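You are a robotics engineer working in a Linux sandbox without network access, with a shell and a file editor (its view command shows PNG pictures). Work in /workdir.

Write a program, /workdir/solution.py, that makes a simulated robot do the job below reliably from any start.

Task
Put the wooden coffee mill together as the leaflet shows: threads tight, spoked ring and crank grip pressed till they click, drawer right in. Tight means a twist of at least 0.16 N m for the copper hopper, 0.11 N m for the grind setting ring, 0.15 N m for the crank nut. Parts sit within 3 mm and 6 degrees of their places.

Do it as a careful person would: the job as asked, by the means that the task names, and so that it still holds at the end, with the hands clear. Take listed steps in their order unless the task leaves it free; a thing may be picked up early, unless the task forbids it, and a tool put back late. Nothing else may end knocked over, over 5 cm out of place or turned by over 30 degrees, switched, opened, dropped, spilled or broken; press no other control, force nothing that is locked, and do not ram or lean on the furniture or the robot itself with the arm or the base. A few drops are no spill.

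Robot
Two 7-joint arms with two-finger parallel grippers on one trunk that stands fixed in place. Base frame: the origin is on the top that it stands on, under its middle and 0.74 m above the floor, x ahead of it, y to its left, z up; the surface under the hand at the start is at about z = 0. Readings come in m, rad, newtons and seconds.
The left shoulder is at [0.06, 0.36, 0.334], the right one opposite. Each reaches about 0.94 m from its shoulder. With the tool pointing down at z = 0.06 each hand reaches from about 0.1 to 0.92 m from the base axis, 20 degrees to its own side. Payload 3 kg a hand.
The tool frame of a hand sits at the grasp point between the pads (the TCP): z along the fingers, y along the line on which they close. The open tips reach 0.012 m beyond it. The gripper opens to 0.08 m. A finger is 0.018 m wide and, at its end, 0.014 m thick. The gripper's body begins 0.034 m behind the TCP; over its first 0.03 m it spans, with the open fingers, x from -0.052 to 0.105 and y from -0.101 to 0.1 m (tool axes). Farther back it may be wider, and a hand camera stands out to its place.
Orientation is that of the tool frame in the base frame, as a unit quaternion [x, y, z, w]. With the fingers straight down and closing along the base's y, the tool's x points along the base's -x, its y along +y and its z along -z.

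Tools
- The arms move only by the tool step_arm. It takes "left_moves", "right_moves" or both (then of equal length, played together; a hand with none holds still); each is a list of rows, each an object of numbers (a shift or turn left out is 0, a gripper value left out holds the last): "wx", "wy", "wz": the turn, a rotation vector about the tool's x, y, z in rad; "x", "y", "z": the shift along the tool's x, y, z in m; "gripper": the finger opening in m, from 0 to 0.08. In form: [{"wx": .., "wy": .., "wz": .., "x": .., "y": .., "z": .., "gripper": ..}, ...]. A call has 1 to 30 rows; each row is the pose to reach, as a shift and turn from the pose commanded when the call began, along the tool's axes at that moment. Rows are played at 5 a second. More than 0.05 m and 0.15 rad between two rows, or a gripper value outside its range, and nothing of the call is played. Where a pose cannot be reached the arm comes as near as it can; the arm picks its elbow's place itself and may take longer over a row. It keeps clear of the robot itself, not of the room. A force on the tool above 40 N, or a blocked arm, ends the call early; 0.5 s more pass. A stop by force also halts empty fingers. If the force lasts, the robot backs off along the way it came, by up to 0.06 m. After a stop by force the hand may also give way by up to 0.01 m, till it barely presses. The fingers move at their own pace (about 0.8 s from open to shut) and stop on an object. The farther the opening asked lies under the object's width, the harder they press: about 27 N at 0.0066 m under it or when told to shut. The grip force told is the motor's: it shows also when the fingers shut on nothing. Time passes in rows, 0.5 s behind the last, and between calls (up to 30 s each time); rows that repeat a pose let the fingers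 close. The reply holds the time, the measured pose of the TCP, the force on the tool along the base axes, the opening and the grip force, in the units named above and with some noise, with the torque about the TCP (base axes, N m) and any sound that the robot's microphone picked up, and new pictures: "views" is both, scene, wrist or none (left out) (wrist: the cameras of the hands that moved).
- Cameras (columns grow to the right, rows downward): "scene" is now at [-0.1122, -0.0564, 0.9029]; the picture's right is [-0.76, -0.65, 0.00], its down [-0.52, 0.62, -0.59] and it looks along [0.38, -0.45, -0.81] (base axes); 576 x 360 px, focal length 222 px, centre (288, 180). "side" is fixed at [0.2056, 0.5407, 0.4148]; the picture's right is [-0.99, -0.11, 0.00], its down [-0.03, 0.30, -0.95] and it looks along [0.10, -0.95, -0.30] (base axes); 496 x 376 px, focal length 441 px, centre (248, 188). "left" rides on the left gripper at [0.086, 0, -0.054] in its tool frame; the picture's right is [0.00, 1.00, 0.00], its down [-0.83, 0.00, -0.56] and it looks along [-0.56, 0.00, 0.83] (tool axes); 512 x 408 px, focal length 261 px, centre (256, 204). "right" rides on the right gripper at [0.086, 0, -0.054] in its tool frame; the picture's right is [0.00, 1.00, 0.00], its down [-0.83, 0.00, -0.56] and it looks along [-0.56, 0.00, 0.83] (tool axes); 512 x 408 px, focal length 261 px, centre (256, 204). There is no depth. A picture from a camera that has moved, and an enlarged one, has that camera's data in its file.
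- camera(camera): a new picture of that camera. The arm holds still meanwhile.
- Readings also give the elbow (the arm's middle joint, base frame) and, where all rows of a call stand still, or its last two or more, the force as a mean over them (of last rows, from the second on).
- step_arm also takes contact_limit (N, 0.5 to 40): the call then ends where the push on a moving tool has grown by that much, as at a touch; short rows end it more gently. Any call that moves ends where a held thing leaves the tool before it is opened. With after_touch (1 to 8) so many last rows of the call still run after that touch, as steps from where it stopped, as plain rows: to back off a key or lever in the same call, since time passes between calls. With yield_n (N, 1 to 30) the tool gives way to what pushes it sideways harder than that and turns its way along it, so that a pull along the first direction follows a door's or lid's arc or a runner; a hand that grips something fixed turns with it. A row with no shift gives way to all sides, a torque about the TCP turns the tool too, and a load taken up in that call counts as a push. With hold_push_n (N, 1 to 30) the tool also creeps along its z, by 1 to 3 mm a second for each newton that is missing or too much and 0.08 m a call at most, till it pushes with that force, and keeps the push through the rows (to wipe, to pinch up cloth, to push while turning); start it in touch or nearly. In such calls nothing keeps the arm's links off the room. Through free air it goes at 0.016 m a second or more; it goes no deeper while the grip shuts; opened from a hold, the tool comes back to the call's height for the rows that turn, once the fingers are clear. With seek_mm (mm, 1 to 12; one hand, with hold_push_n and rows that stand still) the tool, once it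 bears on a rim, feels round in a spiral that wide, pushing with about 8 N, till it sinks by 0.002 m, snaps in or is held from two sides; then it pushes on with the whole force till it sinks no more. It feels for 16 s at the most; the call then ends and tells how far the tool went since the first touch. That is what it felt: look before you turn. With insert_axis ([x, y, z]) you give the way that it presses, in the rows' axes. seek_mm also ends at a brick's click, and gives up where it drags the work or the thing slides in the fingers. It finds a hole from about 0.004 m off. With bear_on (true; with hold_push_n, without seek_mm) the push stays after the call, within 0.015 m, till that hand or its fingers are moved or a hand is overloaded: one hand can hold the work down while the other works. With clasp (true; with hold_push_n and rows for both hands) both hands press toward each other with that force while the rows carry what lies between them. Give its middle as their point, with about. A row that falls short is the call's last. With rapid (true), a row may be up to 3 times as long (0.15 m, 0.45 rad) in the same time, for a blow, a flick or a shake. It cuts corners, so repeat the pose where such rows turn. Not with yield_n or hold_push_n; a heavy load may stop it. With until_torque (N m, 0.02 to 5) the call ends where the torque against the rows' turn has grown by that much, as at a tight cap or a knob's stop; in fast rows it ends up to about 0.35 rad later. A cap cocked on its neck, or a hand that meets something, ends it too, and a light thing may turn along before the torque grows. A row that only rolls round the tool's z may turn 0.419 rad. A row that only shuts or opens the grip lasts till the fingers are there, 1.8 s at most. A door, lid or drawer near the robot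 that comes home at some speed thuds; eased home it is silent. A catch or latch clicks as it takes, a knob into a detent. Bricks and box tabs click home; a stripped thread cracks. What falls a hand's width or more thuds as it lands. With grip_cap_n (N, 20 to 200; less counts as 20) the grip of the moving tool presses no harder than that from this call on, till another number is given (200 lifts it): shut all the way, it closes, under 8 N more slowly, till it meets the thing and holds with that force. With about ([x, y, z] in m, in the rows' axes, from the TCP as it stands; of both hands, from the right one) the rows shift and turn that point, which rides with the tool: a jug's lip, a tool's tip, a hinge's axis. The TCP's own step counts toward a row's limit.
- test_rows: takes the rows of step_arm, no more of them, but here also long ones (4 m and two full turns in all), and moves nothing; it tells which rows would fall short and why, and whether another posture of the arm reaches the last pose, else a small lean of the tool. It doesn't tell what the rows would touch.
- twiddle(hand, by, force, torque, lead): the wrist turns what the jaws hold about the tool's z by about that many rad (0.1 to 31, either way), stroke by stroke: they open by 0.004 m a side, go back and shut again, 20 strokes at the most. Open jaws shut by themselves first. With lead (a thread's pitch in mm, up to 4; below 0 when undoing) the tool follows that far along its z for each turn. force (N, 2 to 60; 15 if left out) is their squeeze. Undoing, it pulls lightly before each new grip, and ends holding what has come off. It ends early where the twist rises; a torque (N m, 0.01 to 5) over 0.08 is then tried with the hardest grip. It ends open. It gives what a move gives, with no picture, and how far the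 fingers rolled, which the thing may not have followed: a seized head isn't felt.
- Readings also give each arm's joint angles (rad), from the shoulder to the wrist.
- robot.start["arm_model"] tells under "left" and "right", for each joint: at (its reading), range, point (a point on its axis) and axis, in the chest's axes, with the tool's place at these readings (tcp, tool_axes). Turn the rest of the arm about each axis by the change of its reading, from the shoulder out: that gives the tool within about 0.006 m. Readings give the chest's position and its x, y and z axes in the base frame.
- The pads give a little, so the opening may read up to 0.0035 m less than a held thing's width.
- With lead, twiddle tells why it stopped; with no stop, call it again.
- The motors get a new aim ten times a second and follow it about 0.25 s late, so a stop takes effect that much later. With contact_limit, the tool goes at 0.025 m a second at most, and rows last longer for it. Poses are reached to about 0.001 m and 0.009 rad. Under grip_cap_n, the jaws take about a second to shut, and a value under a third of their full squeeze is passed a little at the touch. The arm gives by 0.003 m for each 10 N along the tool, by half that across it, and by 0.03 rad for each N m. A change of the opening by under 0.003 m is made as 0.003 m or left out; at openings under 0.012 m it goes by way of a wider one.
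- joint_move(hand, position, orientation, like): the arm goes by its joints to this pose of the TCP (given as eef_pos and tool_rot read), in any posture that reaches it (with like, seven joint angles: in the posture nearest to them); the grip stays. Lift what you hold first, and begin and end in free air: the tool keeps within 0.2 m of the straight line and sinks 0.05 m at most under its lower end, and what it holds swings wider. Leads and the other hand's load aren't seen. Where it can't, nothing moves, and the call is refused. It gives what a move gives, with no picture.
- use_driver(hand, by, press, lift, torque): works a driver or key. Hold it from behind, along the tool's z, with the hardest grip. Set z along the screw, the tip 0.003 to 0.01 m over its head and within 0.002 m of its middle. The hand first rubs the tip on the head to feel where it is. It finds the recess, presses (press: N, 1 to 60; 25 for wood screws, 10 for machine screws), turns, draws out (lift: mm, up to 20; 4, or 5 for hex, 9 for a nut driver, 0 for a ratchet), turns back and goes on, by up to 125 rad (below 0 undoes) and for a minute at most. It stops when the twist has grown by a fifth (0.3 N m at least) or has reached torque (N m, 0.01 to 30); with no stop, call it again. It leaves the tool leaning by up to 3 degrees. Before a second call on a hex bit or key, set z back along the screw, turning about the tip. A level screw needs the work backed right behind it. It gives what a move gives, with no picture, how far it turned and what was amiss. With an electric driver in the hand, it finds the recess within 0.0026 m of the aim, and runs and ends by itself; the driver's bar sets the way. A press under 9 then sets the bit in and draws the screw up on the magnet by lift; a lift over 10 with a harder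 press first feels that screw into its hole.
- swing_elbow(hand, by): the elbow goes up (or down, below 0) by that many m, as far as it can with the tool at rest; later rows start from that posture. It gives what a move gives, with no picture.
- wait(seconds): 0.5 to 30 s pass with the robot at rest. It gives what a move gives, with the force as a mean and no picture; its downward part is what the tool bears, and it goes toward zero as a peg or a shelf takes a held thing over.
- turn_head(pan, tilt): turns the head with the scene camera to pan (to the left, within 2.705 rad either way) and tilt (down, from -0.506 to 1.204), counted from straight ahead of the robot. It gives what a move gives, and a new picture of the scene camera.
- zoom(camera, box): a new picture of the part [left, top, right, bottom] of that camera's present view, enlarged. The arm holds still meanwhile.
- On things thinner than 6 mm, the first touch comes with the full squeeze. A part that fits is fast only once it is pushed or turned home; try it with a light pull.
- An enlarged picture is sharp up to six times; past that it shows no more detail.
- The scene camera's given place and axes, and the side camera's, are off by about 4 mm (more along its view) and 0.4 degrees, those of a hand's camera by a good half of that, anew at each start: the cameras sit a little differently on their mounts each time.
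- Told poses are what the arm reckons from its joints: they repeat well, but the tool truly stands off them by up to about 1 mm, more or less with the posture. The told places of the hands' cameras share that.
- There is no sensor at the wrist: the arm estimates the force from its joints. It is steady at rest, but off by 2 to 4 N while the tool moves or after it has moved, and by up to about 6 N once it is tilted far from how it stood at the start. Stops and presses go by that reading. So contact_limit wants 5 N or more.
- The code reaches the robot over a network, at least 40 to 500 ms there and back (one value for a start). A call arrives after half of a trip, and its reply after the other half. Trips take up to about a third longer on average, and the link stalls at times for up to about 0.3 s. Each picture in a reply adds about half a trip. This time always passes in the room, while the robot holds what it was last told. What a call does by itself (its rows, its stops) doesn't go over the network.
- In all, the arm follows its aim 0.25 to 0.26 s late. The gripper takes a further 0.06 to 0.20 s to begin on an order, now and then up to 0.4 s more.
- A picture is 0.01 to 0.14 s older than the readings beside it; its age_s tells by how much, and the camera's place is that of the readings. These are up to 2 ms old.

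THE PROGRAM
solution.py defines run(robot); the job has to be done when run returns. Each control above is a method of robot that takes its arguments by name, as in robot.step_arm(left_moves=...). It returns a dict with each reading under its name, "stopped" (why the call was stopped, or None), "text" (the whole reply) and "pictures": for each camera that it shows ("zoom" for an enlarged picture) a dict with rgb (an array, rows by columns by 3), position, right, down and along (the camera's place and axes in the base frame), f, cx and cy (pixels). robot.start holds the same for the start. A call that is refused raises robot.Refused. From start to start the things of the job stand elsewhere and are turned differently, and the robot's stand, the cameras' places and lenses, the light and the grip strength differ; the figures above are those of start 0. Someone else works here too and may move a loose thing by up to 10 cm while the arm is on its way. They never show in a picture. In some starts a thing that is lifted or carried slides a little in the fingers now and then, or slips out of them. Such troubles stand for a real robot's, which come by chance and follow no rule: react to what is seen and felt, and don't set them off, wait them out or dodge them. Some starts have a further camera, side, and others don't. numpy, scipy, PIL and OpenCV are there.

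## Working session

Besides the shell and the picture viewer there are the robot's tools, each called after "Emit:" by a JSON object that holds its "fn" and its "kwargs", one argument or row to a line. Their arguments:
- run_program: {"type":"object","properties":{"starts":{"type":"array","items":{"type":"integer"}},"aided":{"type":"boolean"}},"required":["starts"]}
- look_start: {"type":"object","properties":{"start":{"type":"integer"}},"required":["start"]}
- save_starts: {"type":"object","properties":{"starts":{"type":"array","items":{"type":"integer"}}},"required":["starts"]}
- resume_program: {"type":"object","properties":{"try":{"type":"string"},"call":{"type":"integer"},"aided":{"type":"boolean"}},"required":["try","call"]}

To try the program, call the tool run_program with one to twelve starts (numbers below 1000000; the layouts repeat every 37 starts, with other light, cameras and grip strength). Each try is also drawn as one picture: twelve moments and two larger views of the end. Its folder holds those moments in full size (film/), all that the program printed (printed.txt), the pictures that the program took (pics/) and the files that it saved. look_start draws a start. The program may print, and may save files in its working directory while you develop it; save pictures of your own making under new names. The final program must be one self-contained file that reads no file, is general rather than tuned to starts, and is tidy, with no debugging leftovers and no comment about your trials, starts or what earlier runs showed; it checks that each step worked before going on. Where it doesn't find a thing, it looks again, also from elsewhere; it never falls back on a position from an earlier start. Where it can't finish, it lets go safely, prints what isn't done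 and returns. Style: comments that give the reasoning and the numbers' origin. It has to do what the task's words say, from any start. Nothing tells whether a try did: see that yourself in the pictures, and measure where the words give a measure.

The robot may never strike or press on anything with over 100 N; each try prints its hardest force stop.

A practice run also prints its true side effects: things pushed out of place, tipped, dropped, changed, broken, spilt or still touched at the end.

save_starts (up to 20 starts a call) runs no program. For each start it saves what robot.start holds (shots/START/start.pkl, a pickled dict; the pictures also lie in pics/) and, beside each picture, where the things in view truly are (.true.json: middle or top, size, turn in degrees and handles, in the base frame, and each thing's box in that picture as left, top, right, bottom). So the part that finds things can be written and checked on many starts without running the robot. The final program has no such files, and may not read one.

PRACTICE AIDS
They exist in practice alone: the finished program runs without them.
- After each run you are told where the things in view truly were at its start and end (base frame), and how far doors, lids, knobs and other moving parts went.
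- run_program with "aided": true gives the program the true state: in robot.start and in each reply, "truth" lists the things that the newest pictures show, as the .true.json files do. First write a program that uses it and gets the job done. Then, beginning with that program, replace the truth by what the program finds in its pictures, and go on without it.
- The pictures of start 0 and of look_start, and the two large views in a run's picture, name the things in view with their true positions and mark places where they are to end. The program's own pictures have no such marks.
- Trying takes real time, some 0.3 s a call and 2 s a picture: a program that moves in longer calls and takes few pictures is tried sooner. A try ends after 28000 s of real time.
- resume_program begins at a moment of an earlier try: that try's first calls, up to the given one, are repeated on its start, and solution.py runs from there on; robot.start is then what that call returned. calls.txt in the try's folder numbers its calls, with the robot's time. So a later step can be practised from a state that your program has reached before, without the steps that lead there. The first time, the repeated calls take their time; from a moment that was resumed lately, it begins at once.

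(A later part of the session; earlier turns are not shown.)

View /workdir/dev/o.png

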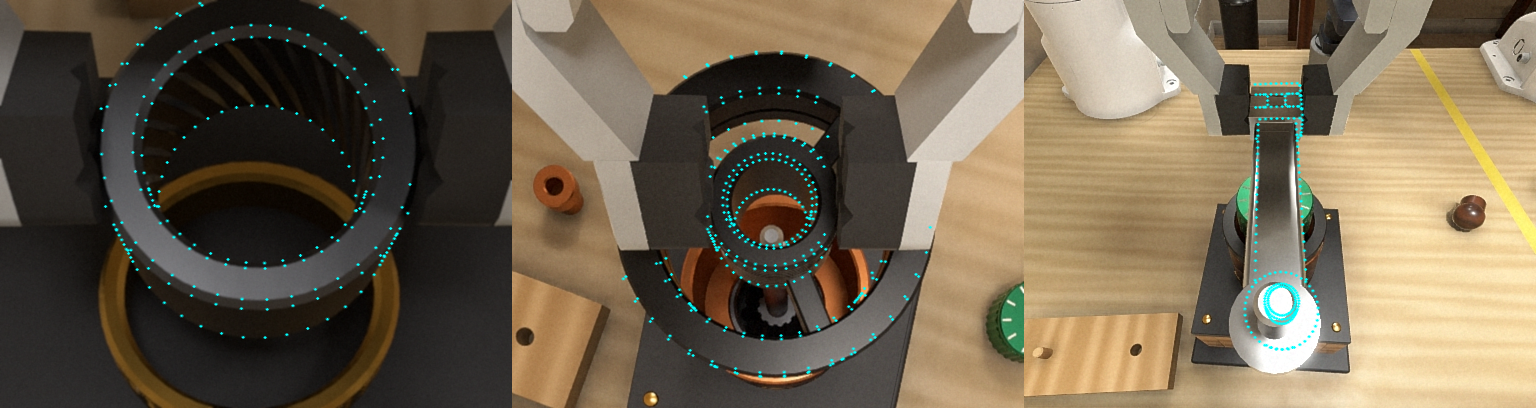

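```bash
cd /workdir; wc -l dev/src/*.py dev/*.py
```

```text
   145 dev/src/10_geom.py
   124 dev/src/15_solids.py
   148 dev/src/20_parts.py
   377 dev/src/30_arm.py
   182 dev/src/40_vision.py
   164 dev/src/50_cell.py
   202 dev/src/55_planning.py
   189 dev/src/60_handling.py
   445 dev/src/70_job.py
    36 dev/feas.py
   110 dev/hooks.py
    22 dev/kin0.py
    24 dev/layouts.py
    19 dev/lib.py
    50 dev/meas.py
     9 dev/mkstate.py
     9 dev/mont.py
    30 dev/off.py
    18 dev/ortho.py
    11 dev/pics.py
     1 dev/st.py
     1 dev/state.py
     8 dev/t.py
    47 dev/t2.py
    14 dev/t3.py
    24 dev/t4.py
     7 dev/t5.py
    17 dev/tile.py
    10 dev/truth.py
    54 dev/wire.py
    15 dev/wire2.py
    18 dev/x1.py
    17 dev/x10.py
    35 dev/x2.py
    20 dev/x3.py
    21 dev/x4.py
     7 dev/x5.py
    52 dev/x6.py
    32 dev/x7.py
    44 dev/x8.py
    54 dev/x9.py
    68 dev/x_cell.py
    37 dev/x_kin.py
    66 dev/x_lib.py
  2983 total
```

```bash
cd /workdir; cat dev/src/10_geom.py dev/src/15_solids.py dev/src/20_parts.py
```

```text
import copy
import itertools
import re
from types import SimpleNamespace

import cv2
import numpy as np
from scipy import ndimage
from scipy.optimize import least_squares
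from scipy.spatial import cKDTree
from scipy.spatial.transform import Rotation

# --------------------------------------------------------------------------------------
# Geometry. A pose is a 4 x 4 matrix; lengths are in metres, angles in radians.
# --------------------------------------------------------------------------------------
MM = 0.001
DEG = np.pi / 180
UP = np.array([0.0, 0.0, 1.0])


class Trouble(Exception):
    """A step did not work out; the message says what was seen or felt."""


def turn(axis, angle):
    """Rotation matrices about coordinate axis 0, 1 or 2, for any array of angles."""
    angle = np.asarray(angle, float)
    i, j = (axis + 1) % 3, (axis + 2) % 3
    rot = np.zeros(angle.shape + (3, 3))
    rot[..., axis, axis] = 1
    rot[..., i, i] = rot[..., j, j] = np.cos(angle)
    rot[..., j, i] = np.sin(angle)
    rot[..., i, j] = -np.sin(angle)
    return rot


def pose(place=(0, 0, 0), rot=np.eye(3)):
    matrix = np.eye(4)
    matrix[:3, :3], matrix[:3, 3] = rot, place
    return matrix


def upright(x, y, z=0.0, yaw=0.0):
    return pose((x, y, z), turn(2, yaw))


def inverse(frame):
    return pose(-frame[:3, :3].T @ frame[:3, 3], frame[:3, :3].T)


def carry(frame, points):
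    """Points given in a frame, expressed in that frame's parent."""
    return np.asarray(points, float) @ frame[:3, :3].T + frame[:3, 3]


def shifted(frame, by):
    return pose(frame[:3, 3] + by, frame[:3, :3])


def swung(frame, centre, rotvec):
    """The frame after a turn about a point."""
    rot = Rotation.from_rotvec(rotvec).as_matrix()
    return pose(centre + rot @ (frame[:3, 3] - centre), rot @ frame[:3, :3])


def rotvec_of(rot):
    return Rotation.from_matrix(rot).as_rotvec()


def wrap(angle, period=2 * np.pi):
    return (angle + period / 2) % period - period / 2


def yaw_of(frame):
    return np.arctan2(frame[1, 0], frame[0, 0])


def tilt_of(frame):
    return np.arccos(np.clip(frame[2, 2], -1, 1))


def norm(vectors):
    return np.linalg.norm(vectors, axis=-1)


def unit(vectors):
    return vectors / np.maximum(norm(vectors), 1e-12)[..., None]


def hand_rot(yaw, pitch=0.0):
    """Fingers down with the camera on the robot's side at yaw 0; pitch lifts the camera."""
    return turn(2, yaw) @ turn(1, pitch) @ np.diag([-1.0, 1.0, -1.0])


def between(start, end, step, step_angle):
    """Evenly spaced poses on the straight way from start (left out) to end."""
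    shift = end[:3, 3] - start[:3, 3]
    spin = rotvec_of(end[:3, :3] @ start[:3, :3].T)
    count = max(1, int(np.ceil(max(norm(shift) / step, norm(spin) / step_angle) - 1e-6)))
    return [shifted(swung(start, start[:3, 3], spin * k / count), shift * k / count)
            for k in range(1, count + 1)]


def along(way, step, step_angle):
    """A list of poses with the gaps filled in."""
    return way[:1] + [frame for a, b in zip(way, way[1:]) for frame in between(a, b, step, step_angle)]


def swept(frames, balls):
    """Where balls (x, y, z, radius) come to be at each of these poses, as one array."""
    frames = np.asarray(frames)
    centres = balls[:, :3] @ np.swapaxes(frames[:, :3, :3], 1, 2) + frames[:, None, :3, 3]
    return np.c_[centres.reshape(-1, 3), np.tile(balls[:, 3], len(frames))]


class Blocks:
    """Obstacles: boxes whose upright edges may be rounded, which covers cylinders too."""

    def __init__(self, blocks):
        """blocks: (pose of the middle, half sizes, rounding radius) each."""
        self.into = np.array([inverse(frame)[:3] for frame, _, _ in blocks])
        self.half = np.array([half for _, half, _ in blocks], float)
        self.round = np.array([radius for _, _, radius in blocks], float)

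    def distances(self, points):
        """Distance from each point to each block."""
        points = np.asarray(points)
        local = points.reshape(-1, 3) @ self.into[:, :, :3].reshape(-1, 3).T
        out = np.maximum(abs(local.reshape(-1, len(self.half), 3) + self.into[:, :, 3]) - self.half, 0)
        side = np.maximum(np.hypot(out[..., 0], out[..., 1]) - self.round, 0)
        return np.hypot(side, out[..., 2]).reshape(points.shape[:-1] + (-1,))

    def distance(self, points):
        return self.distances(points).min(-1)


def box_block(frame, x, y, z):
    """The block that spans these ranges in a frame."""
    span = np.array([x, y, z], float)
    return frame @ pose(span.mean(1)), np.diff(span)[:, 0] / 2, 0.0


def round_block(frame, radius, z):
    return frame @ pose((0, 0, np.mean(z))), (0, 0, (z[1] - z[0]) / 2), radius


# --------------------------------------------------------------------------------------
# Shapes. A part is a few turned solids and bricks; from them come the edges that a camera
# should see and what they hide.
# --------------------------------------------------------------------------------------
class Lathe:
    """A turned solid, from its half section: (radius, height) in mm, anticlockwise."""
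    AROUND = np.linspace(0, 2 * np.pi, 40, endpoint=False)

    def __init__(self, section, frame=np.eye(4), colour=None):
        self.frame, self.colour = frame, colour
        self.start = np.array(section, float) * MM
        self.run = np.roll(self.start, -1, 0) - self.start
        self.normal = unit(self.run[:, ::-1] * (1, -1))
        before = np.roll(self.normal, 1, 0)
        # A bend of under 35 degrees stands for a smooth curve and draws no line.
        self.sharp = ((before * self.normal).sum(1) < np.cos(35 * DEG)) & (self.start[:, 0] > 0)
        self.outward = unit(before + self.normal)

    @staticmethod
    def spun(section, angles):
        """Section points (n, 2) turned to angles (n, m) or (m,)."""
        radius, height = section[:, :1], section[:, 1:]
        return np.stack(np.broadcast_arrays(radius * np.cos(angles), radius * np.sin(angles), height), -1)

    def edges(self, eye):
        """Points on rims and outlines, the edge's direction there, and the way out of the solid."""
        rims = self.spun(self.start[self.sharp], self.AROUND)
        parts = [(rims, np.cross(UP, rims), self.spun(self.outward[self.sharp], self.AROUND))]
        # An outline runs where the line of sight grazes the surface.
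        counts = np.where(abs(self.normal[:, 0]) > 0.05, np.clip(norm(self.run) / 0.002, 1, 16), 0)
        side = np.repeat(np.arange(len(counts)), counts.astype(int))
        share = np.concatenate([(np.arange(n) + 0.5) / max(n, 1) for n in counts.astype(int)])
        on, normal = self.start[side] + share[:, None] * self.run[side], self.normal[side]
        cosine = (on[:, 0] - normal[:, 1] * (eye[2] - on[:, 1]) / normal[:, 0]) / np.hypot(*eye[:2])
        real = (abs(cosine) < 1) & (on[:, 0] > 0)
        angles = np.arctan2(eye[1], eye[0]) + np.arccos(cosine[real])[:, None] * (1, -1)
        points, normals = self.spun(on[real], angles), self.spun(normal[real], angles)
        parts.append((points, np.cross(normals, points - eye), normals))
        return [np.vstack([part[k].reshape(-1, 3) for part in parts]) for k in range(3)]

    def hits(self, eye, rays):
        """For each ray, the share of its length at which it first meets the solid."""
        a, b = self.normal.T
        offset = (self.normal * self.start).sum(1) - b * eye[2]
        flat, rise = rays[:, :2], rays[:, 2:]
        square = a ** 2 * (flat ** 2).sum(1)[:, None] - (b * rise) ** 2
        linear = a ** 2 * (flat @ eye[:2])[:, None] + offset * b * rise
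        root = np.sqrt(np.maximum(linear ** 2 - square * (a ** 2 * (eye[:2] @ eye[:2]) - offset ** 2), 0))
        share = (-linear + np.array([root, -root])) / np.where(square == 0, 1e-20, square)
        radius = np.hypot(eye[0] + share * rays[:, :1], eye[1] + share * rays[:, 1:2]) - self.start[:, 0]
        height = eye[2] + share * rise - self.start[:, 1]
        on_side = (radius * self.run[:, 0] + height * self.run[:, 1]) / (self.run ** 2).sum(1)
        real = (abs(radius * a + height * b) < 1e-6) & (on_side >= 0) & (on_side <= 1) & (share > 0)
        return np.where(real, share, np.inf).min((0, 2))

    def skin(self):
        """Points all over the surface."""
        return self.spun(self.start + self.run / 2, self.AROUND[::2]).reshape(-1, 3)

    def reach(self, direction):
        """How far the solid extends in a direction."""
        return (self.start @ (norm(direction[:2]), direction[2])).max()


class Brick:
    """A box that spans these x, y and z ranges (mm)."""

    def __init__(self, x, y, z, colour=None):
        span = np.array([x, y, z], float) * MM
        self.frame, self.colour = pose(span.mean(1)), colour
        self.half = np.diff(span)[:, 0] / 2

    def edges(self, eye):
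        points, directions, outward = [], [], []
        for axis, signs in itertools.product(range(3), itertools.product((-1, 1), repeat=2)):
            count = int(np.clip(self.half[axis] / 0.001, 2, 22))
            corner = np.tile(np.insert(np.array(signs, float), axis, 0), (count, 1))
            outward.append(unit(corner))
            corner[:, axis] = (2 * np.arange(count) + 1) / count - 1
            points.append(corner * self.half)
            directions.append(np.tile(np.eye(3)[axis], (count, 1)))
        return np.vstack(points), np.vstack(directions), np.vstack(outward)

    def hits(self, eye, rays):
        shares = (np.array([-self.half, self.half])[:, None] - eye) / np.where(rays == 0, 1e-20, rays)
        enter, leave = shares.min(0).max(1), shares.max(0).min(1)
        return np.where((enter < leave) & (leave > 0), np.maximum(enter, 0), np.inf)

    def skin(self):
        grid = np.array(list(itertools.product((-1, -0.6, -0.2, 0.2, 0.6, 1), repeat=3)))
        return grid[(abs(grid) == 1).sum(1) == 1] * self.half

    def reach(self, direction):
        return self.half @ abs(direction)


class Wire:
    """Straight edges, each given by its two ends (mm); they hide nothing."""

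    def __init__(self, ends):
        self.frame, self.colour = np.eye(4), None
        start, end = np.array(ends, float).transpose(1, 0, 2) * MM
        self.points = np.linspace(start, end, 14).reshape(-1, 3)
        self.directions = np.tile(end - start, (14, 1))

    def edges(self, eye):
        return self.points, self.directions, 0 * self.points

    def hits(self, eye, rays):
        return np.full(len(rays), np.inf)

    def skin(self):
        return self.points


def hidden(eye, points, solids):
    """Which points lie behind one of the (solid, pose of its part) pairs."""
    behind = np.zeros(len(points), bool)
    for solid, frame in solids:
        into = inverse(frame @ solid.frame)
        behind |= solid.hits(carry(into, eye), (points - eye) @ into[:3, :3].T) < 0.999
    return behind



class Model:
    """The shape of a part. Its origin is under its middle as it stands upright."""

    def __init__(self, name, solids, bulk=None, round_=True):
        self.name, self.solids, self.round = name, solids, round_
        self.skin = np.vstack([carry(solid.frame, solid.skin()) for solid in solids])
        self.low, self.high = self.skin.min(0), self.skin.max(0)
        self.middle, self.size = (self.low + self.high) / 2, norm(self.high - self.low)
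        self.radius, self.height = norm(self.skin[:, :2]).max(), self.high[2]
        if round_:
            self.middle[:2] = 0
            self.size = np.hypot(2 * self.radius, self.height)
        # As an obstacle it is a few blocks, as a load a few balls.
        self.bulk = bulk or [round_block(np.eye(4), self.radius, (0, self.height))]
        cells = np.unique(np.round(self.skin / 0.025), axis=0, return_inverse=True)[1].ravel()
        groups = [self.skin[cells == k] for k in range(cells.max() + 1)]
        self.balls = np.array([[*g.mean(0), norm(g - g.mean(0)).max() + MM] for g in groups])

    def resting(self, rot):
        """The pose in which the part, turned like this, has its middle over the origin and touches the table."""
        depth = max(solid.reach(solid.frame[:3, :3].T @ -rot[2]) - rot[2] @ solid.frame[:3, 3]
                    for solid in self.solids)
        return pose(np.r_[-(rot @ self.middle)[:2], depth], rot)


def joined(name, members):
    """One model made of (model, pose) members."""
    solids = []
    for model, frame in members:
        for solid in map(copy.copy, model.solids):
            solid.frame = frame @ solid.frame
            solids.append(solid)
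    return Model(name, solids, round_=False)


def box(x, y, z):
    return box_block(np.eye(4), *np.array([x, y, z]) * MM)


def drum(radius, z, x=0):
    return round_block(pose((x * MM, 0, 0)), radius * MM, np.array(z) * MM)


def tube(inner, outer, low, high, chamfer=0.7):
    c = chamfer
    return [(inner + c, low), (outer - c, low), (outer, low + c), (outer, high - c),
            (outer - c, high), (inner + c, high), (inner, high - c), (inner, low + c)]


def lid(inner, outer, high, chamfer=0.7):
    """The chamfered top of a section, from the outside in."""
    return tube(inner, outer, 0, high, chamfer)[3:7]


def pin(radius, low, high, chamfer=0.7):
    return [(radius, low), (radius, high - chamfer), (radius - chamfer, high), (0, high)]


# Colours as the cameras show them beside a table of TABLE_COLOUR.
TABLE_COLOUR = (200, 160, 108)
BLACK, GREY, STEEL, CREAM = (58, 50, 46), (88, 76, 66), (172, 148, 122), (205, 182, 148)
WALNUT, ROSEWOOD, BEECH = (120, 74, 38), (88, 52, 36), (170, 118, 64)
COPPER, BRASS, GREEN = (186, 92, 40), (196, 136, 44), (40, 112, 56)

# All sizes in mm, measured by laying these shapes on enlarged pictures of the parts.
# The mill opens to its -y. The drawer's knob is at its -y, the crank's hub is its origin.
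MILL = Model("mill body", [
    Brick((-64.8, 64.8), (-64.8, 64.8), (0, 9.7), BLACK), Brick((-52, 52), (-52, 52), (63.5, 70), GREY),
    Brick((-52, -38.2), (-52, 52), (10, 63.5), WALNUT), Brick((38.2, 52), (-52, 52), (10, 63.5), WALNUT),
    Brick((-38.2, 38.2), (-52, 52), (48, 63.5), WALNUT), Brick((-38.2, 38.2), (40, 52), (10, 48), WALNUT),
    Lathe([(21.4, 70), (25.6, 70)] + lid(21.4, 25.6, 80, 1), colour=BRASS),
    Lathe([(0, 70), (4.5, 70), (0, 70.05)], colour=BLACK)]
    + [Lathe([(0, 70), (3.3, 70), (2.3, 71.4), (0, 72)], pose((x, y, 0)), BRASS)
       for x, y in itertools.product((-0.0433, 0.0433), repeat=2)],
    [box((-65, 65), (-65, 65), (0, 10)), box((-52, 52), (-52, 52), (0, 70)), drum(25.6, (0, 80))], False)
DRAWER = Model("drawer", [
    Brick((-37, 37), (-32, 56.5), (0, 4), BEECH), Brick((-37, -33.3), (-32, 56.5), (0, 34.7), BEECH),
    Brick((33.3, 37), (-32, 56.5), (0, 34.7), BEECH), Brick((-37, 37), (52.8, 56.5), (0, 34.7), BEECH),
    Brick((-37, 37), (-32, -28.3), (0, 34.7), BEECH), Brick((-44, 44), (-37.7, -32), (0, 44), ROSEWOOD),
    Lathe([(0, 0), (4, 0), (4, 8.2), (9, 11.8), (9, 15.5), (5, 18.9), (0, 19.5)],
          pose((0, -0.0377, 0.019), turn(0, np.pi / 2)), BRASS)],
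    [box((-37, 37), (-32, 57), (0, 35)), box((-44, 44), (-38, -32), (0, 44)),
     box((-9, 9), (-57, -38), (10, 28))], False)
BURR = Model("ring burr", [Lathe(tube(15, 21, 0, 20, 1), colour=GREY)])
SHAFT = Model("burr shaft", [
    Lathe([(0, 0), (3.3, 0), (4, 0.7), (4, 14), (13.8, 14), (13.8, 17.7), (6.6, 33.8), (0, 33.8)], colour=GREY),
    Lathe([(0, 33.8), (4, 33.8), (4, 103.5), (0, 103.5)], colour=STEEL),
    Lathe([(0, 112.5)] + pin(2.45, 112.5, 125, 0.9), colour=STEEL)],
    [drum(14, (0, 34)), drum(4, (0, 125))])
SQUARE = Model("shaft's square", [Brick((-2.65, 2.65), (-2.65, 2.65), (103.5, 112.5), STEEL)], round_=False)
HOLDER = Model("shaft holder", [      # its origin is under the hole for the shaft
    Brick((-30, 100), (-28, 28), (0, 16.2), BEECH),
    Lathe([(0, 16.2)] + pin(3.7, 16.2, 28, 0.3), pose((0.07, 0, 0)), BEECH)],
    [box((-30, 100), (-28, 28), (0, 16)), drum(4, (0, 28), 70)], False)
HOPPER = Model("copper hopper", [
    Lathe([(26, 0), (29.6, 0)] + lid(26, 29.6, 55) + [(26, 29), (18, 21.5), (18, 20.5), (26, 20.5)],
          colour=COPPER)])
SPOKED = Model("spoked ring", [
    Lathe([(22.1, 0), (25.6, 0), (25.6, 5), (28.9, 5), (29.6, 5.7)] + lid(22.1, 29.6, 12), colour=BLACK),
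    Lathe(tube(7.3, 11.6, 3, 20), colour=BLACK)], [drum(29.6, (0, 12)), drum(11.6, (0, 20))])
BUSH = Model("bronze bush", [
    Lathe([(4.3, 0), (6.3, 0), (6.9, 0.6), (6.9, 15.2), (9.3, 15.2), (10, 15.9)] + lid(4.3, 10, 23),
          colour=COPPER)])
SETTING = Model("grind setting ring", [
    Lathe([(12, 0), (19.9, 0), (19.9, 15.5), (18.9, 16.2), (19.4, 16.8)] + lid(4.4, 19.4, 20)
          + [(4.4, 16), (12, 16)], colour=GREEN)])
SPACER = Model("crank spacer", [Lathe(tube(4.4, 10, 0, 9), colour=CREAM)])
CRANK_LENGTH = 0.072
CRANK = Model("crank", [
    Brick((-9, -3.25), (-9, 9), (0, 10), STEEL), Brick((3.25, 9), (-9, 9), (0, 10), STEEL),
    Brick((-3.25, 3.25), (-9, -3.25), (0, 10), STEEL), Brick((-3.25, 3.25), (3.25, 9), (0, 10), STEEL),
    Brick((9, 66), (-6.7, 6.7), (1.2, 8.7), STEEL),
    Lathe([(0, 0), (9, 0), (9, 10)] + pin(3.5, 10, 23), pose((CRANK_LENGTH, 0, 0)), STEEL)],
    [box((-9, 81), (-9, 9), (0, 10)), drum(3.5, (0, 23), 72)], False)
NUT = Model("crank nut", [
    Lathe([(2.5, 0), (6.1, 0), (6.1, 4), (12.2, 4), (12.2, 13.5), (11.5, 14), (8.6, 14), (7.8, 15.6),
           (6.4, 16.9), (4.6, 17.8), (2.4, 18.3), (0, 18.5), (0, 12), (2.5, 12)], colour=BRASS)])
GRIP = Model("crank grip", [
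    Lathe([(3.9, 0), (11.3, 0), (12, 0.7), (12, 14.6), (11.6, 15.2), (14.4, 22.3), (14.3, 26.5), (11.6, 32.8),
           (9, 34.9), (4.5, 36.7), (0, 37.1), (0, 13), (3.9, 13)], colour=ROSEWOOD)])


class Thing:
    """A part, and where it is believed to be (None: not known)."""

    def __init__(self, model, frame=None):
        self.model, self.frame = model, frame
        self.hint = None        # where it was when it got lost

    def lose(self, place):
        self.frame, self.hint = None, place

    @property
    def middle(self):
        return carry(self.frame, self.model.middle)

    @property
    def blocks(self):
        return [(self.frame @ middle, half, radius) for middle, half, radius in self.model.bulk]

    @property
    def lies(self):
        return tilt_of(self.frame) > 0.5

    def __str__(self):
        return self.model.name
```

```bash
cd /workdir; cat dev/src/30_arm.py
```

```text
# --------------------------------------------------------------------------------------
# The arms. The controller knows nothing of the room, and a wall stands beside the right
# arm, so every move is first played through on a model made of balls.
# --------------------------------------------------------------------------------------
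# Points on the seven joint axes and the TCP with all joints at zero, from the shoulder:
# robot.start["arm_model"] turned back to zero. Joints 1, 3, 5, 7 turn about z, the rest
# about y; the left arm counts its z joints the other way round.
JOINT_POINTS = np.array([[0, 0, 0], [0, 0, 0], [0, 0, .316], [.0825, 0, .316], [0, 0, .7],
                         [0, 0, .7], [-.088, 0, .807], [-.088, 0, .907]])


def both_sides(balls):
    """The balls (x, y, z, radius, ...) and their mirror images in y."""
    return balls + [(x, -y, *rest) for x, y, *rest in balls if y]


# (x, y, z, radius, joint that carries it), in the same zero posture.
LINK_BALLS = np.array(both_sides([
    (0, .065, 0, .065, 0), (0, 0, .09, .068, 1), (0, 0, .16, .064, 1), (0, 0, .23, .064, 2),
    (.045, .03, .28, .06, 2), (.0825, .052, .316, .062, 2), (.04, .03, .365, .06, 3),
    (0, 0, .41, .062, 3), (0, 0, .47, .06, 4), (0, .04, .53, .052, 4), (0, .07, .59, .044, 4),
    (0, .075, .645, .044, 4), (0, .072, .7, .058, 4), (0, 0, .7, .058, 5),
    (-.045, .03, .7, .052, 5), (-.088, .02, .675, .054, 5), (-.088, 0, .725, .05, 5)]))
UPPER_ARM = LINK_BALLS[:, 4] < 2
# The gripper in its tool frame, outlined in side views: flange, body, a box on its -x
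# side, and the camera on its stalk.
HAND_BALLS = np.array(both_sides(
    [(0, 0, -.135, .048), (0, .065, -.118, .032), (0, .085, -.095, .022)]
    + [(0, y, -.054, .021) for y in np.linspace(0, .084, 8)]
    + [(0, y, -.08, .03) for y in np.linspace(0, .075, 4)]
    + [(-.037, .008, -.056, .019), (-.037, .008, -.074, .019), (.045, 0, -.092, .01),
       (.063, 0, -.083, .01), (.094, .005, -.067, .021)]))
# A finger, with y counted from its pad's face.
FINGER_BALLS = np.array([(x, .007, z, .0068) for x in (-.0035, .0035) for z in (.0055, -.003)]
                        + [(0, .014, -.014, .01), (0, .017, -.026, .011)])
FINGER_TIP = 0.012
OPEN = 0.08

ROW_SHIFT, ROW_TURN, MAX_ROWS = 0.04, 0.13, 30   # a little under what step_arm allows
JOINT_MARGIN = 0.06      # nearer to a limit the controller starts to swing the elbow out
# One arm waits with its hand high in front of its shoulder while the other works.
REST = np.array([0, -0.9, 0, 2.2, 0, 1.3, 0])
TRAVEL_GAP = 0.02        # room kept round arm and load on the way
TRAVEL_FLOOR = 0.06      # loose parts may have been moved; the tallest is 55 mm
LOAD_CEILING = 0.33      # no part has to be carried higher to get over the shaft


class Arm:
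    def __init__(self, cell, side):
        self.cell, self.side = cell, side
        model = cell.robot.start["arm_model"][side]
        self.shoulder = np.array(model["point"][0]) + cell.robot.start["chest position"]
        self.sign = np.where(np.arange(7) % 2, 1, np.sign(model["axis"][0][2]))
        self.low, self.high = np.array(model["range"]).T
        self.command = self.tool
        self.load = None          # the Thing in the fingers
        self.in_hand = None       # its pose in the tool frame
        self.hold = None          # how it was taken
        self.random = np.random.default_rng(0)

    # ---- readings ----
    def reading(self, name):
        return np.array(self.cell.reply[f"{self.side}_{name}"])

    @property
    def joints(self):
        return self.reading("joint angles")

    @property
    def tool(self):
        return pose(self.reading("eef_pos"), Rotation.from_quat(self.reading("tool_rot")).as_matrix())

    @property
    def width(self):
        return float(self.reading("width"))

    @property
    def other(self):
        return next(arm for arm in self.cell.arms if arm is not self)

    # ---- kinematics ----
    def frames(self, joints):
        """Rotations and places of the seven joints and the tool, for an array of postures."""
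        angles = np.asarray(joints) * self.sign
        rot, place = np.eye(3), np.broadcast_to(self.shoulder, angles.shape[:-1] + (3,))
        rots, places = [], []
        for k in range(7):
            rot = rot @ turn(1 if k % 2 else 2, angles[..., k])
            rots.append(rot)
            places.append(place)
            place = place + rot @ (JOINT_POINTS[k + 1] - JOINT_POINTS[k])
        return np.stack(rots + [rot], -3), np.stack(places + [place], -2)

    def tool_at(self, joints):
        rots, places = self.frames(joints)
        return pose(places[7], rots[7])

    def slack(self, joints):
        """How far the joint nearest to a limit is from it."""
        return np.minimum(joints - self.low, self.high - joints).min(-1)

    def postures(self, tool, count=120):
        """All postures that reach a pose, sampled along the last joint (closed form)."""
        q7 = np.linspace(self.low[6], self.high[6], count) * self.sign[6]
        rot6 = tool[:3, :3] @ turn(2, -q7)
        wrist = tool[:3, 3] - self.shoulder - rot6 @ (JOINT_POINTS[7] - JOINT_POINTS[5])
        upper, fore = JOINT_POINTS[3], JOINT_POINTS[5] - JOINT_POINTS[3]
        bend = (norm(wrist) ** 2 - upper @ upper - fore @ fore) / (2 * norm(upper) * norm(fore))
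        q7, rot6, wrist, bend = (a[abs(bend) < 1] for a in (q7, rot6, wrist, bend))
        q4 = np.arccos(bend) + np.arctan2(upper[0], upper[2]) - np.arctan2(fore[0], fore[2])
        # The line from shoulder to wrist, as forearm and wrist see it, gives joints 5 and 6.
        seen4 = turn(1, -q4) @ upper + fore
        seen6 = np.einsum("nji,nj->ni", rot6, wrist)
        ratio = seen4[:, 2] / np.hypot(seen6[:, 0], seen6[:, 2])
        found = []
        for flip6, flip2 in itertools.product((1, -1), repeat=2):
            q6 = flip6 * np.arccos(np.clip(ratio, -1, 1)) - np.arctan2(seen6[:, 0], seen6[:, 2])
            seen5 = np.einsum("nij,nj->ni", turn(1, q6), seen6)
            q5 = np.arctan2(seen4[:, 1], seen4[:, 0]) - np.arctan2(seen5[:, 1], seen5[:, 0])
            rot3 = rot6 @ turn(1, -q6) @ turn(2, -q5) @ turn(1, -q4)
            q1 = np.arctan2(flip2 * rot3[:, 1, 2], flip2 * rot3[:, 0, 2])
            q2 = flip2 * np.arccos(np.clip(rot3[:, 2, 2], -1, 1))
            q3 = np.arctan2(flip2 * rot3[:, 2, 1], -flip2 * rot3[:, 2, 0])
            middle6 = (self.low[5] + self.high[5]) / 2
            joints = np.c_[q1, q2, q3, q4, wrap(q5), wrap(q6 - middle6) + middle6, q7]
            found.append((joints * self.sign)[abs(ratio) < 1])
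        joints = np.vstack(found)
        return joints[self.slack(joints) > JOINT_MARGIN]

    def follow(self, joints, tools):
        """The postures that step_arm goes through: it takes the smallest joint steps.

        Works on several first postures at once. Gives (poses, postures, 7), and for each
        first posture whether the way stays reachable and off the joint limits."""
        joints, way = np.atleast_2d(joints), []
        good = np.ones(len(joints), bool)
        for tool in tools:
            before = joints
            for _ in range(2):
                rots, places = self.frames(joints)
                axes = np.where((np.arange(7) % 2)[:, None], rots[:, :7, :, 1], rots[:, :7, :, 2])
                jacobian = np.concatenate([np.cross(axes, places[:, 7:] - places[:, :7]), axes], 2)
                jacobian *= self.sign[:, None]
                spin = np.cross(rots[:, 7], tool[:3, :3], axisa=1, axisb=0).sum(1) / 2
                error = np.c_[tool[:3, 3] - places[:, 7], spin]
                gram = jacobian.transpose(0, 2, 1) @ jacobian + 1e-5 * np.eye(6)
                joints = joints + (jacobian @ np.linalg.solve(gram, error[..., None]))[..., 0]
            good &= (norm(error) < 0.004) & (abs(joints - before).max(1) < 0.25)
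            good &= self.slack(joints) > JOINT_MARGIN / 2
            way.append(joints)
        return np.array(way), good

    # ---- room ----
    def hand_balls(self, opening, loaded=True):
        fingers = FINGER_BALLS + (0, opening / 2, 0, 0)
        balls = [HAND_BALLS, fingers, fingers * (1, -1, 1, 1)]
        if loaded and self.load is not None:
            own = self.load.model.balls
            balls.append(np.c_[carry(self.in_hand, own[:, :3]), own[:, 3]])
        return np.vstack(balls)

    def balls(self, joints, hand):
        """Centres of the link balls and of the hand's balls for an array of postures."""
        rots, places = self.frames(joints)
        owner = LINK_BALLS[:, 4].astype(int)
        links = places[..., owner, :] + np.einsum("...nij,nj->...ni", rots[..., owner, :, :],
                                                  LINK_BALLS[:, :3] - JOINT_POINTS[owner])
        return links, places[..., 7:, :] + hand[:, :3] @ np.swapaxes(rots[..., 7, :, :], -1, -2)

    def link_gap(self, joints, blocks, other_joints):
        """Room between the links and the obstacles, and between the hand and the robot."""
        hand = self.hand_balls(OPEN)
        links, tips = self.balls(joints, hand)
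        radii = LINK_BALLS[:, 3]
        gap = (blocks.distance(links[..., ~UPPER_ARM, :]) - radii[~UPPER_ARM]).min(-1)
        far_hand = self.other.hand_balls(OPEN)
        pairs = [(tips, hand[:, 3], links[..., UPPER_ARM, :], radii[UPPER_ARM]),
                 (np.concatenate([links, tips], -2), np.r_[radii, hand[:, 3]],
                  np.vstack(self.other.balls(other_joints, far_hand)), np.r_[radii, far_hand[:, 3]])]
        for mine, my_radii, theirs, their_radii in pairs:
            square = ((mine ** 2).sum(-1)[..., :, None] + (theirs ** 2).sum(-1)[..., None, :]
                      - 2 * mine @ np.swapaxes(theirs, -1, -2))
            apart = np.sqrt(np.maximum(square, 0)) - my_radii[:, None] - their_radii
            gap = np.minimum(gap, apart.min((-1, -2)))
        return gap

    def travel_gaps(self, joints, blocks):
        """Room round the links, round the hand, above the height of loose parts, and under a load's ceiling."""
        hand = self.hand_balls(self.width)
        tips = self.balls(joints, hand)[1]
        return np.stack([self.link_gap(joints, blocks, self.other.joints),
                         (blocks.distance(tips) - hand[:, 3]).min(-1),
                         (tips[..., 2] - hand[:, 3]).min(-1) - TRAVEL_FLOOR + TRAVEL_GAP,
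                         (LOAD_CEILING if self.load else 2) - tips[..., -1, 2] + TRAVEL_GAP], -1)

    # ---- straight moves ----
    def play(self, tools, opening=None, **options):
        """Plays poses as step_arm rows; opening is one value or one for each pose."""
        rows = []
        for tool, gap in zip(tools, np.broadcast_to(opening, len(tools))):
            step = inverse(self.command) @ tool
            values = np.r_[step[:3, 3], rotvec_of(step[:3, :3])].round(6)
            rows.append(dict(zip(("x", "y", "z", "wx", "wy", "wz"), values.tolist())))
            if gap is not None:
                rows[-1]["gripper"] = float(np.clip(gap, 0, OPEN))
        reply = self.cell.call("step_arm", **{f"{self.side}_moves": rows}, **options)
        self.expect(tools[-1], reply["stopped"])
        return reply

    def expect(self, command, stopped=False):
        """Keeps track of the commanded pose, from which rows count.

        Each move lands up to half a millimetre off at random; counting from the reading
        instead would add the last move's error to the next."""
        error = inverse(command) @ self.tool
        self.command = command.copy()
        if stopped or norm(error[:3, 3]) > 4 * MM:
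            self.command[:3, 3] = self.tool[:3, 3]
        if norm(rotvec_of(error[:3, :3])) > 0.02:
            self.command[:3, :3] = self.tool[:3, :3]
        if self.load and (self.width < self.hold.width - 5 * MM or "left the tool" in self.cell.reply["text"]):
            thing, self.load = self.load, None
            thing.lose(self.tool[:3, 3])
            raise Trouble(f"the {thing} slipped out of the fingers")

    def line(self, tool, step=ROW_SHIFT, opening=None, **options):
        """Goes straight to a pose; tells whether it got there without a stop."""
        tools = between(self.command, tool, step, ROW_TURN)
        return not any(self.play(tools[k:k + MAX_ROWS], opening, **options)["stopped"]
                       for k in range(0, len(tools), MAX_ROWS))

    def rise(self, height, step=ROW_SHIFT):
        return self.line(shifted(self.command, height * UP), step)

    def fingers(self, opening, **options):
        return self.play([self.command], opening, **options)

    def putting(self, point, place):
        """The command that brings a point of the load to a place without turning the tool.

        The tool's turn is a little off, too, but stays as it is while none is asked for."""
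        return pose(place - self.tool[:3, :3] @ carry(self.in_hand, point), self.command[:3, :3])

    # ---- travel ----
    def route(self, goal, blocks):
        """Postures between which straight joint moves keep clear, or None."""
        start = self.joints
        ends = np.array([start, goal])
        end_gaps = self.travel_gaps(ends, blocks) - 0.002

        def free_part(a, b):
            way = np.linspace(a, b, int(abs(b - a).max() / 0.04) + 2)
            # A move may begin or end nearer to things than it should pass them.
            wanted = (end_gaps + 0.03 * norm(way[:, None] - ends)[..., None]).min(1)
            short = self.travel_gaps(way, blocks) < np.minimum(wanted, TRAVEL_GAP)
            blocked = np.flatnonzero(short.any(1))
            return (True, b) if not len(blocked) else (False, way[max(blocked[0] - 3, 0)])

        def raised(joints):
            tool = self.tool_at(joints)
            for height in (0.05, 0.1, 0.16):
                way, good = self.follow(joints, between(tool, shifted(tool, height * UP), 0.02, 1))
                if good[0]:
                    yield [way[-1, 0]]

        def tool_path(way):
            places = self.frames(np.linspace(way[:-1], way[1:], 8))[1][..., 7, :]
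            return norm(np.diff(places, axis=0)).sum()

        # Mostly the straight way will do, or one that begins or ends with a lift.
        simple = [[start] + first + last + [goal]
                  for first, last in itertools.product([[], *raised(start)], [[], *raised(goal)])]
        for way in sorted(simple, key=tool_path):
            if all(free_part(a, b)[0] for a, b in zip(way, way[1:])):
                return way[1:]
        found = list(filter(None, (self.grown_route(start, goal, free_part) for _ in range(3))))
        return min(found, key=tool_path)[1:] if found else None

    def grown_route(self, start, goal, free_part):
        """Grows random trees of free moves from both ends till they meet."""
        trees = [[(start, None)], [(goal, None)]]
        for attempt in range(600):
            spread = 0.3 + attempt / 300
            aim = start + (goal - start) * self.random.random() + self.random.normal(0, spread, 7)
            aim = np.clip(aim, self.low + 0.16, self.high - 0.16)
            tips = {}
            for k in (attempt % 2, 1 - attempt % 2):
                near = min(trees[k], key=lambda node: norm(node[0] - aim))
                met, aim = free_part(near[0], aim)
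                tips[k] = (aim, near)
                if norm(aim - near[0]) > 0.1:
                    trees[k].append(tips[k])
            if met:
                break
        else:
            return None
        halves = [[], []]
        for k, node in tips.items():
            while node:
                halves[k].append(node[0])
                node = node[1]
        way = halves[0][::-1] + halves[1][1:]
        for _ in range(40):      # cut corners
            if len(way) > 2:
                k = self.random.integers(1, len(way) - 1)
                nearer = (way[k - 1] + way[k + 1]) / 2
                nearer = nearer + (way[k] - nearer) * self.random.uniform(0.3, 0.9)
                if free_part(way[k - 1], way[k + 1])[0]:
                    del way[k]
                elif free_part(way[k - 1], nearer)[0] and free_part(nearer, way[k + 1])[0]:
                    way[k] = nearer
        return way

    def joint_line(self, goal):
        """A straight move in the joints, in pieces that joint_move takes as they are."""
        start = self.joints
        places = self.frames(np.linspace(start, goal, 15))[1][:, 7]
        bulge = norm(places - np.linspace(places[0], places[-1], 15)).max()
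        if bulge > 0.12 or places[:, 2].min() < min(places[0, 2], places[-1, 2]) - 0.03:
            return self.joint_line((start + goal) / 2) and self.joint_line(goal)
        tool = self.tool_at(goal)
        try:
            reply = self.cell.call("joint_move", hand=self.side, position=tool[:3, 3].tolist(),
                                   orientation=Rotation.from_matrix(tool[:3, :3]).as_quat().tolist(),
                                   like=goal.tolist())
        except self.cell.robot.Refused:
            if abs(goal - start).max() > 0.3:
                return self.joint_line((start + goal) / 2) and self.joint_line(goal)
            # Over so short a way the elbow stays near its planned place with rows as well.
            return self.line(tool) and norm(self.tool[:3, 3] - tool[:3, 3]) < 4 * MM
        self.expect(tool, reply["stopped"])
        return not reply["stopped"]

    def travel(self, goal):
        """Goes to a posture through free air."""
        way = self.route(goal, self.cell.blocks())
        if way is None:
            raise Trouble(f"no free way for the {self.side} arm")
        for joints in way:
            if not self.joint_line(joints):
                raise Trouble(f"the {self.side} arm was stopped on its way")

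    def park(self):
        if abs(self.joints - REST).max() > 0.1:
            self.travel(REST)

    def strain(self, joints):
        """A cost for postures: near a limit, twisted, or with the elbow hanging out."""
        near_limit = np.maximum(0.3 - np.minimum(joints - self.low, self.high - joints), 0)
        elbow = self.frames(joints)[1][..., 3, 2]
        return (8 * (near_limit ** 2).sum(-1) / 0.3 + 0.25 * abs(joints[..., [0, 2, 4]]).sum(-1)
                + 6 * np.maximum(0.52 - elbow, 0))

    def best_posture(self, tools, blocks, other_joints=REST):
        """The cheapest posture at the first pose from which step_arm can go through the rest.

        Gives (cost, posture), or None."""
        # The last pose is mostly the hardest to reach, so the search runs backwards from it.
        joints = self.postures(tools[-1])
        if len(joints):
            joints = joints[self.link_gap(joints, blocks, other_joints) > TRAVEL_GAP / 2]
        if not len(joints):
            return None
        joints = joints[np.argsort(self.strain(joints))][:60]
        joints = joints[::1 + len(joints) // 16]
        way, good = self.follow(joints, along(tools[::-1], 0.015, 0.1))
        if not good.any():
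            return None
        way = way[:, good]
        gap = self.link_gap(way[::-3], blocks, other_joints).min(0)
        cost = (self.strain(way).max(0) + 0.25 * norm(way[-1] - self.joints)
                + 30 * np.maximum(0.04 - gap, 0))
        cost[gap < TRAVEL_GAP / 2] = np.inf
        best = np.argmin(cost)
        return (cost[best], way[-1, best]) if np.isfinite(cost[best]) else None
```

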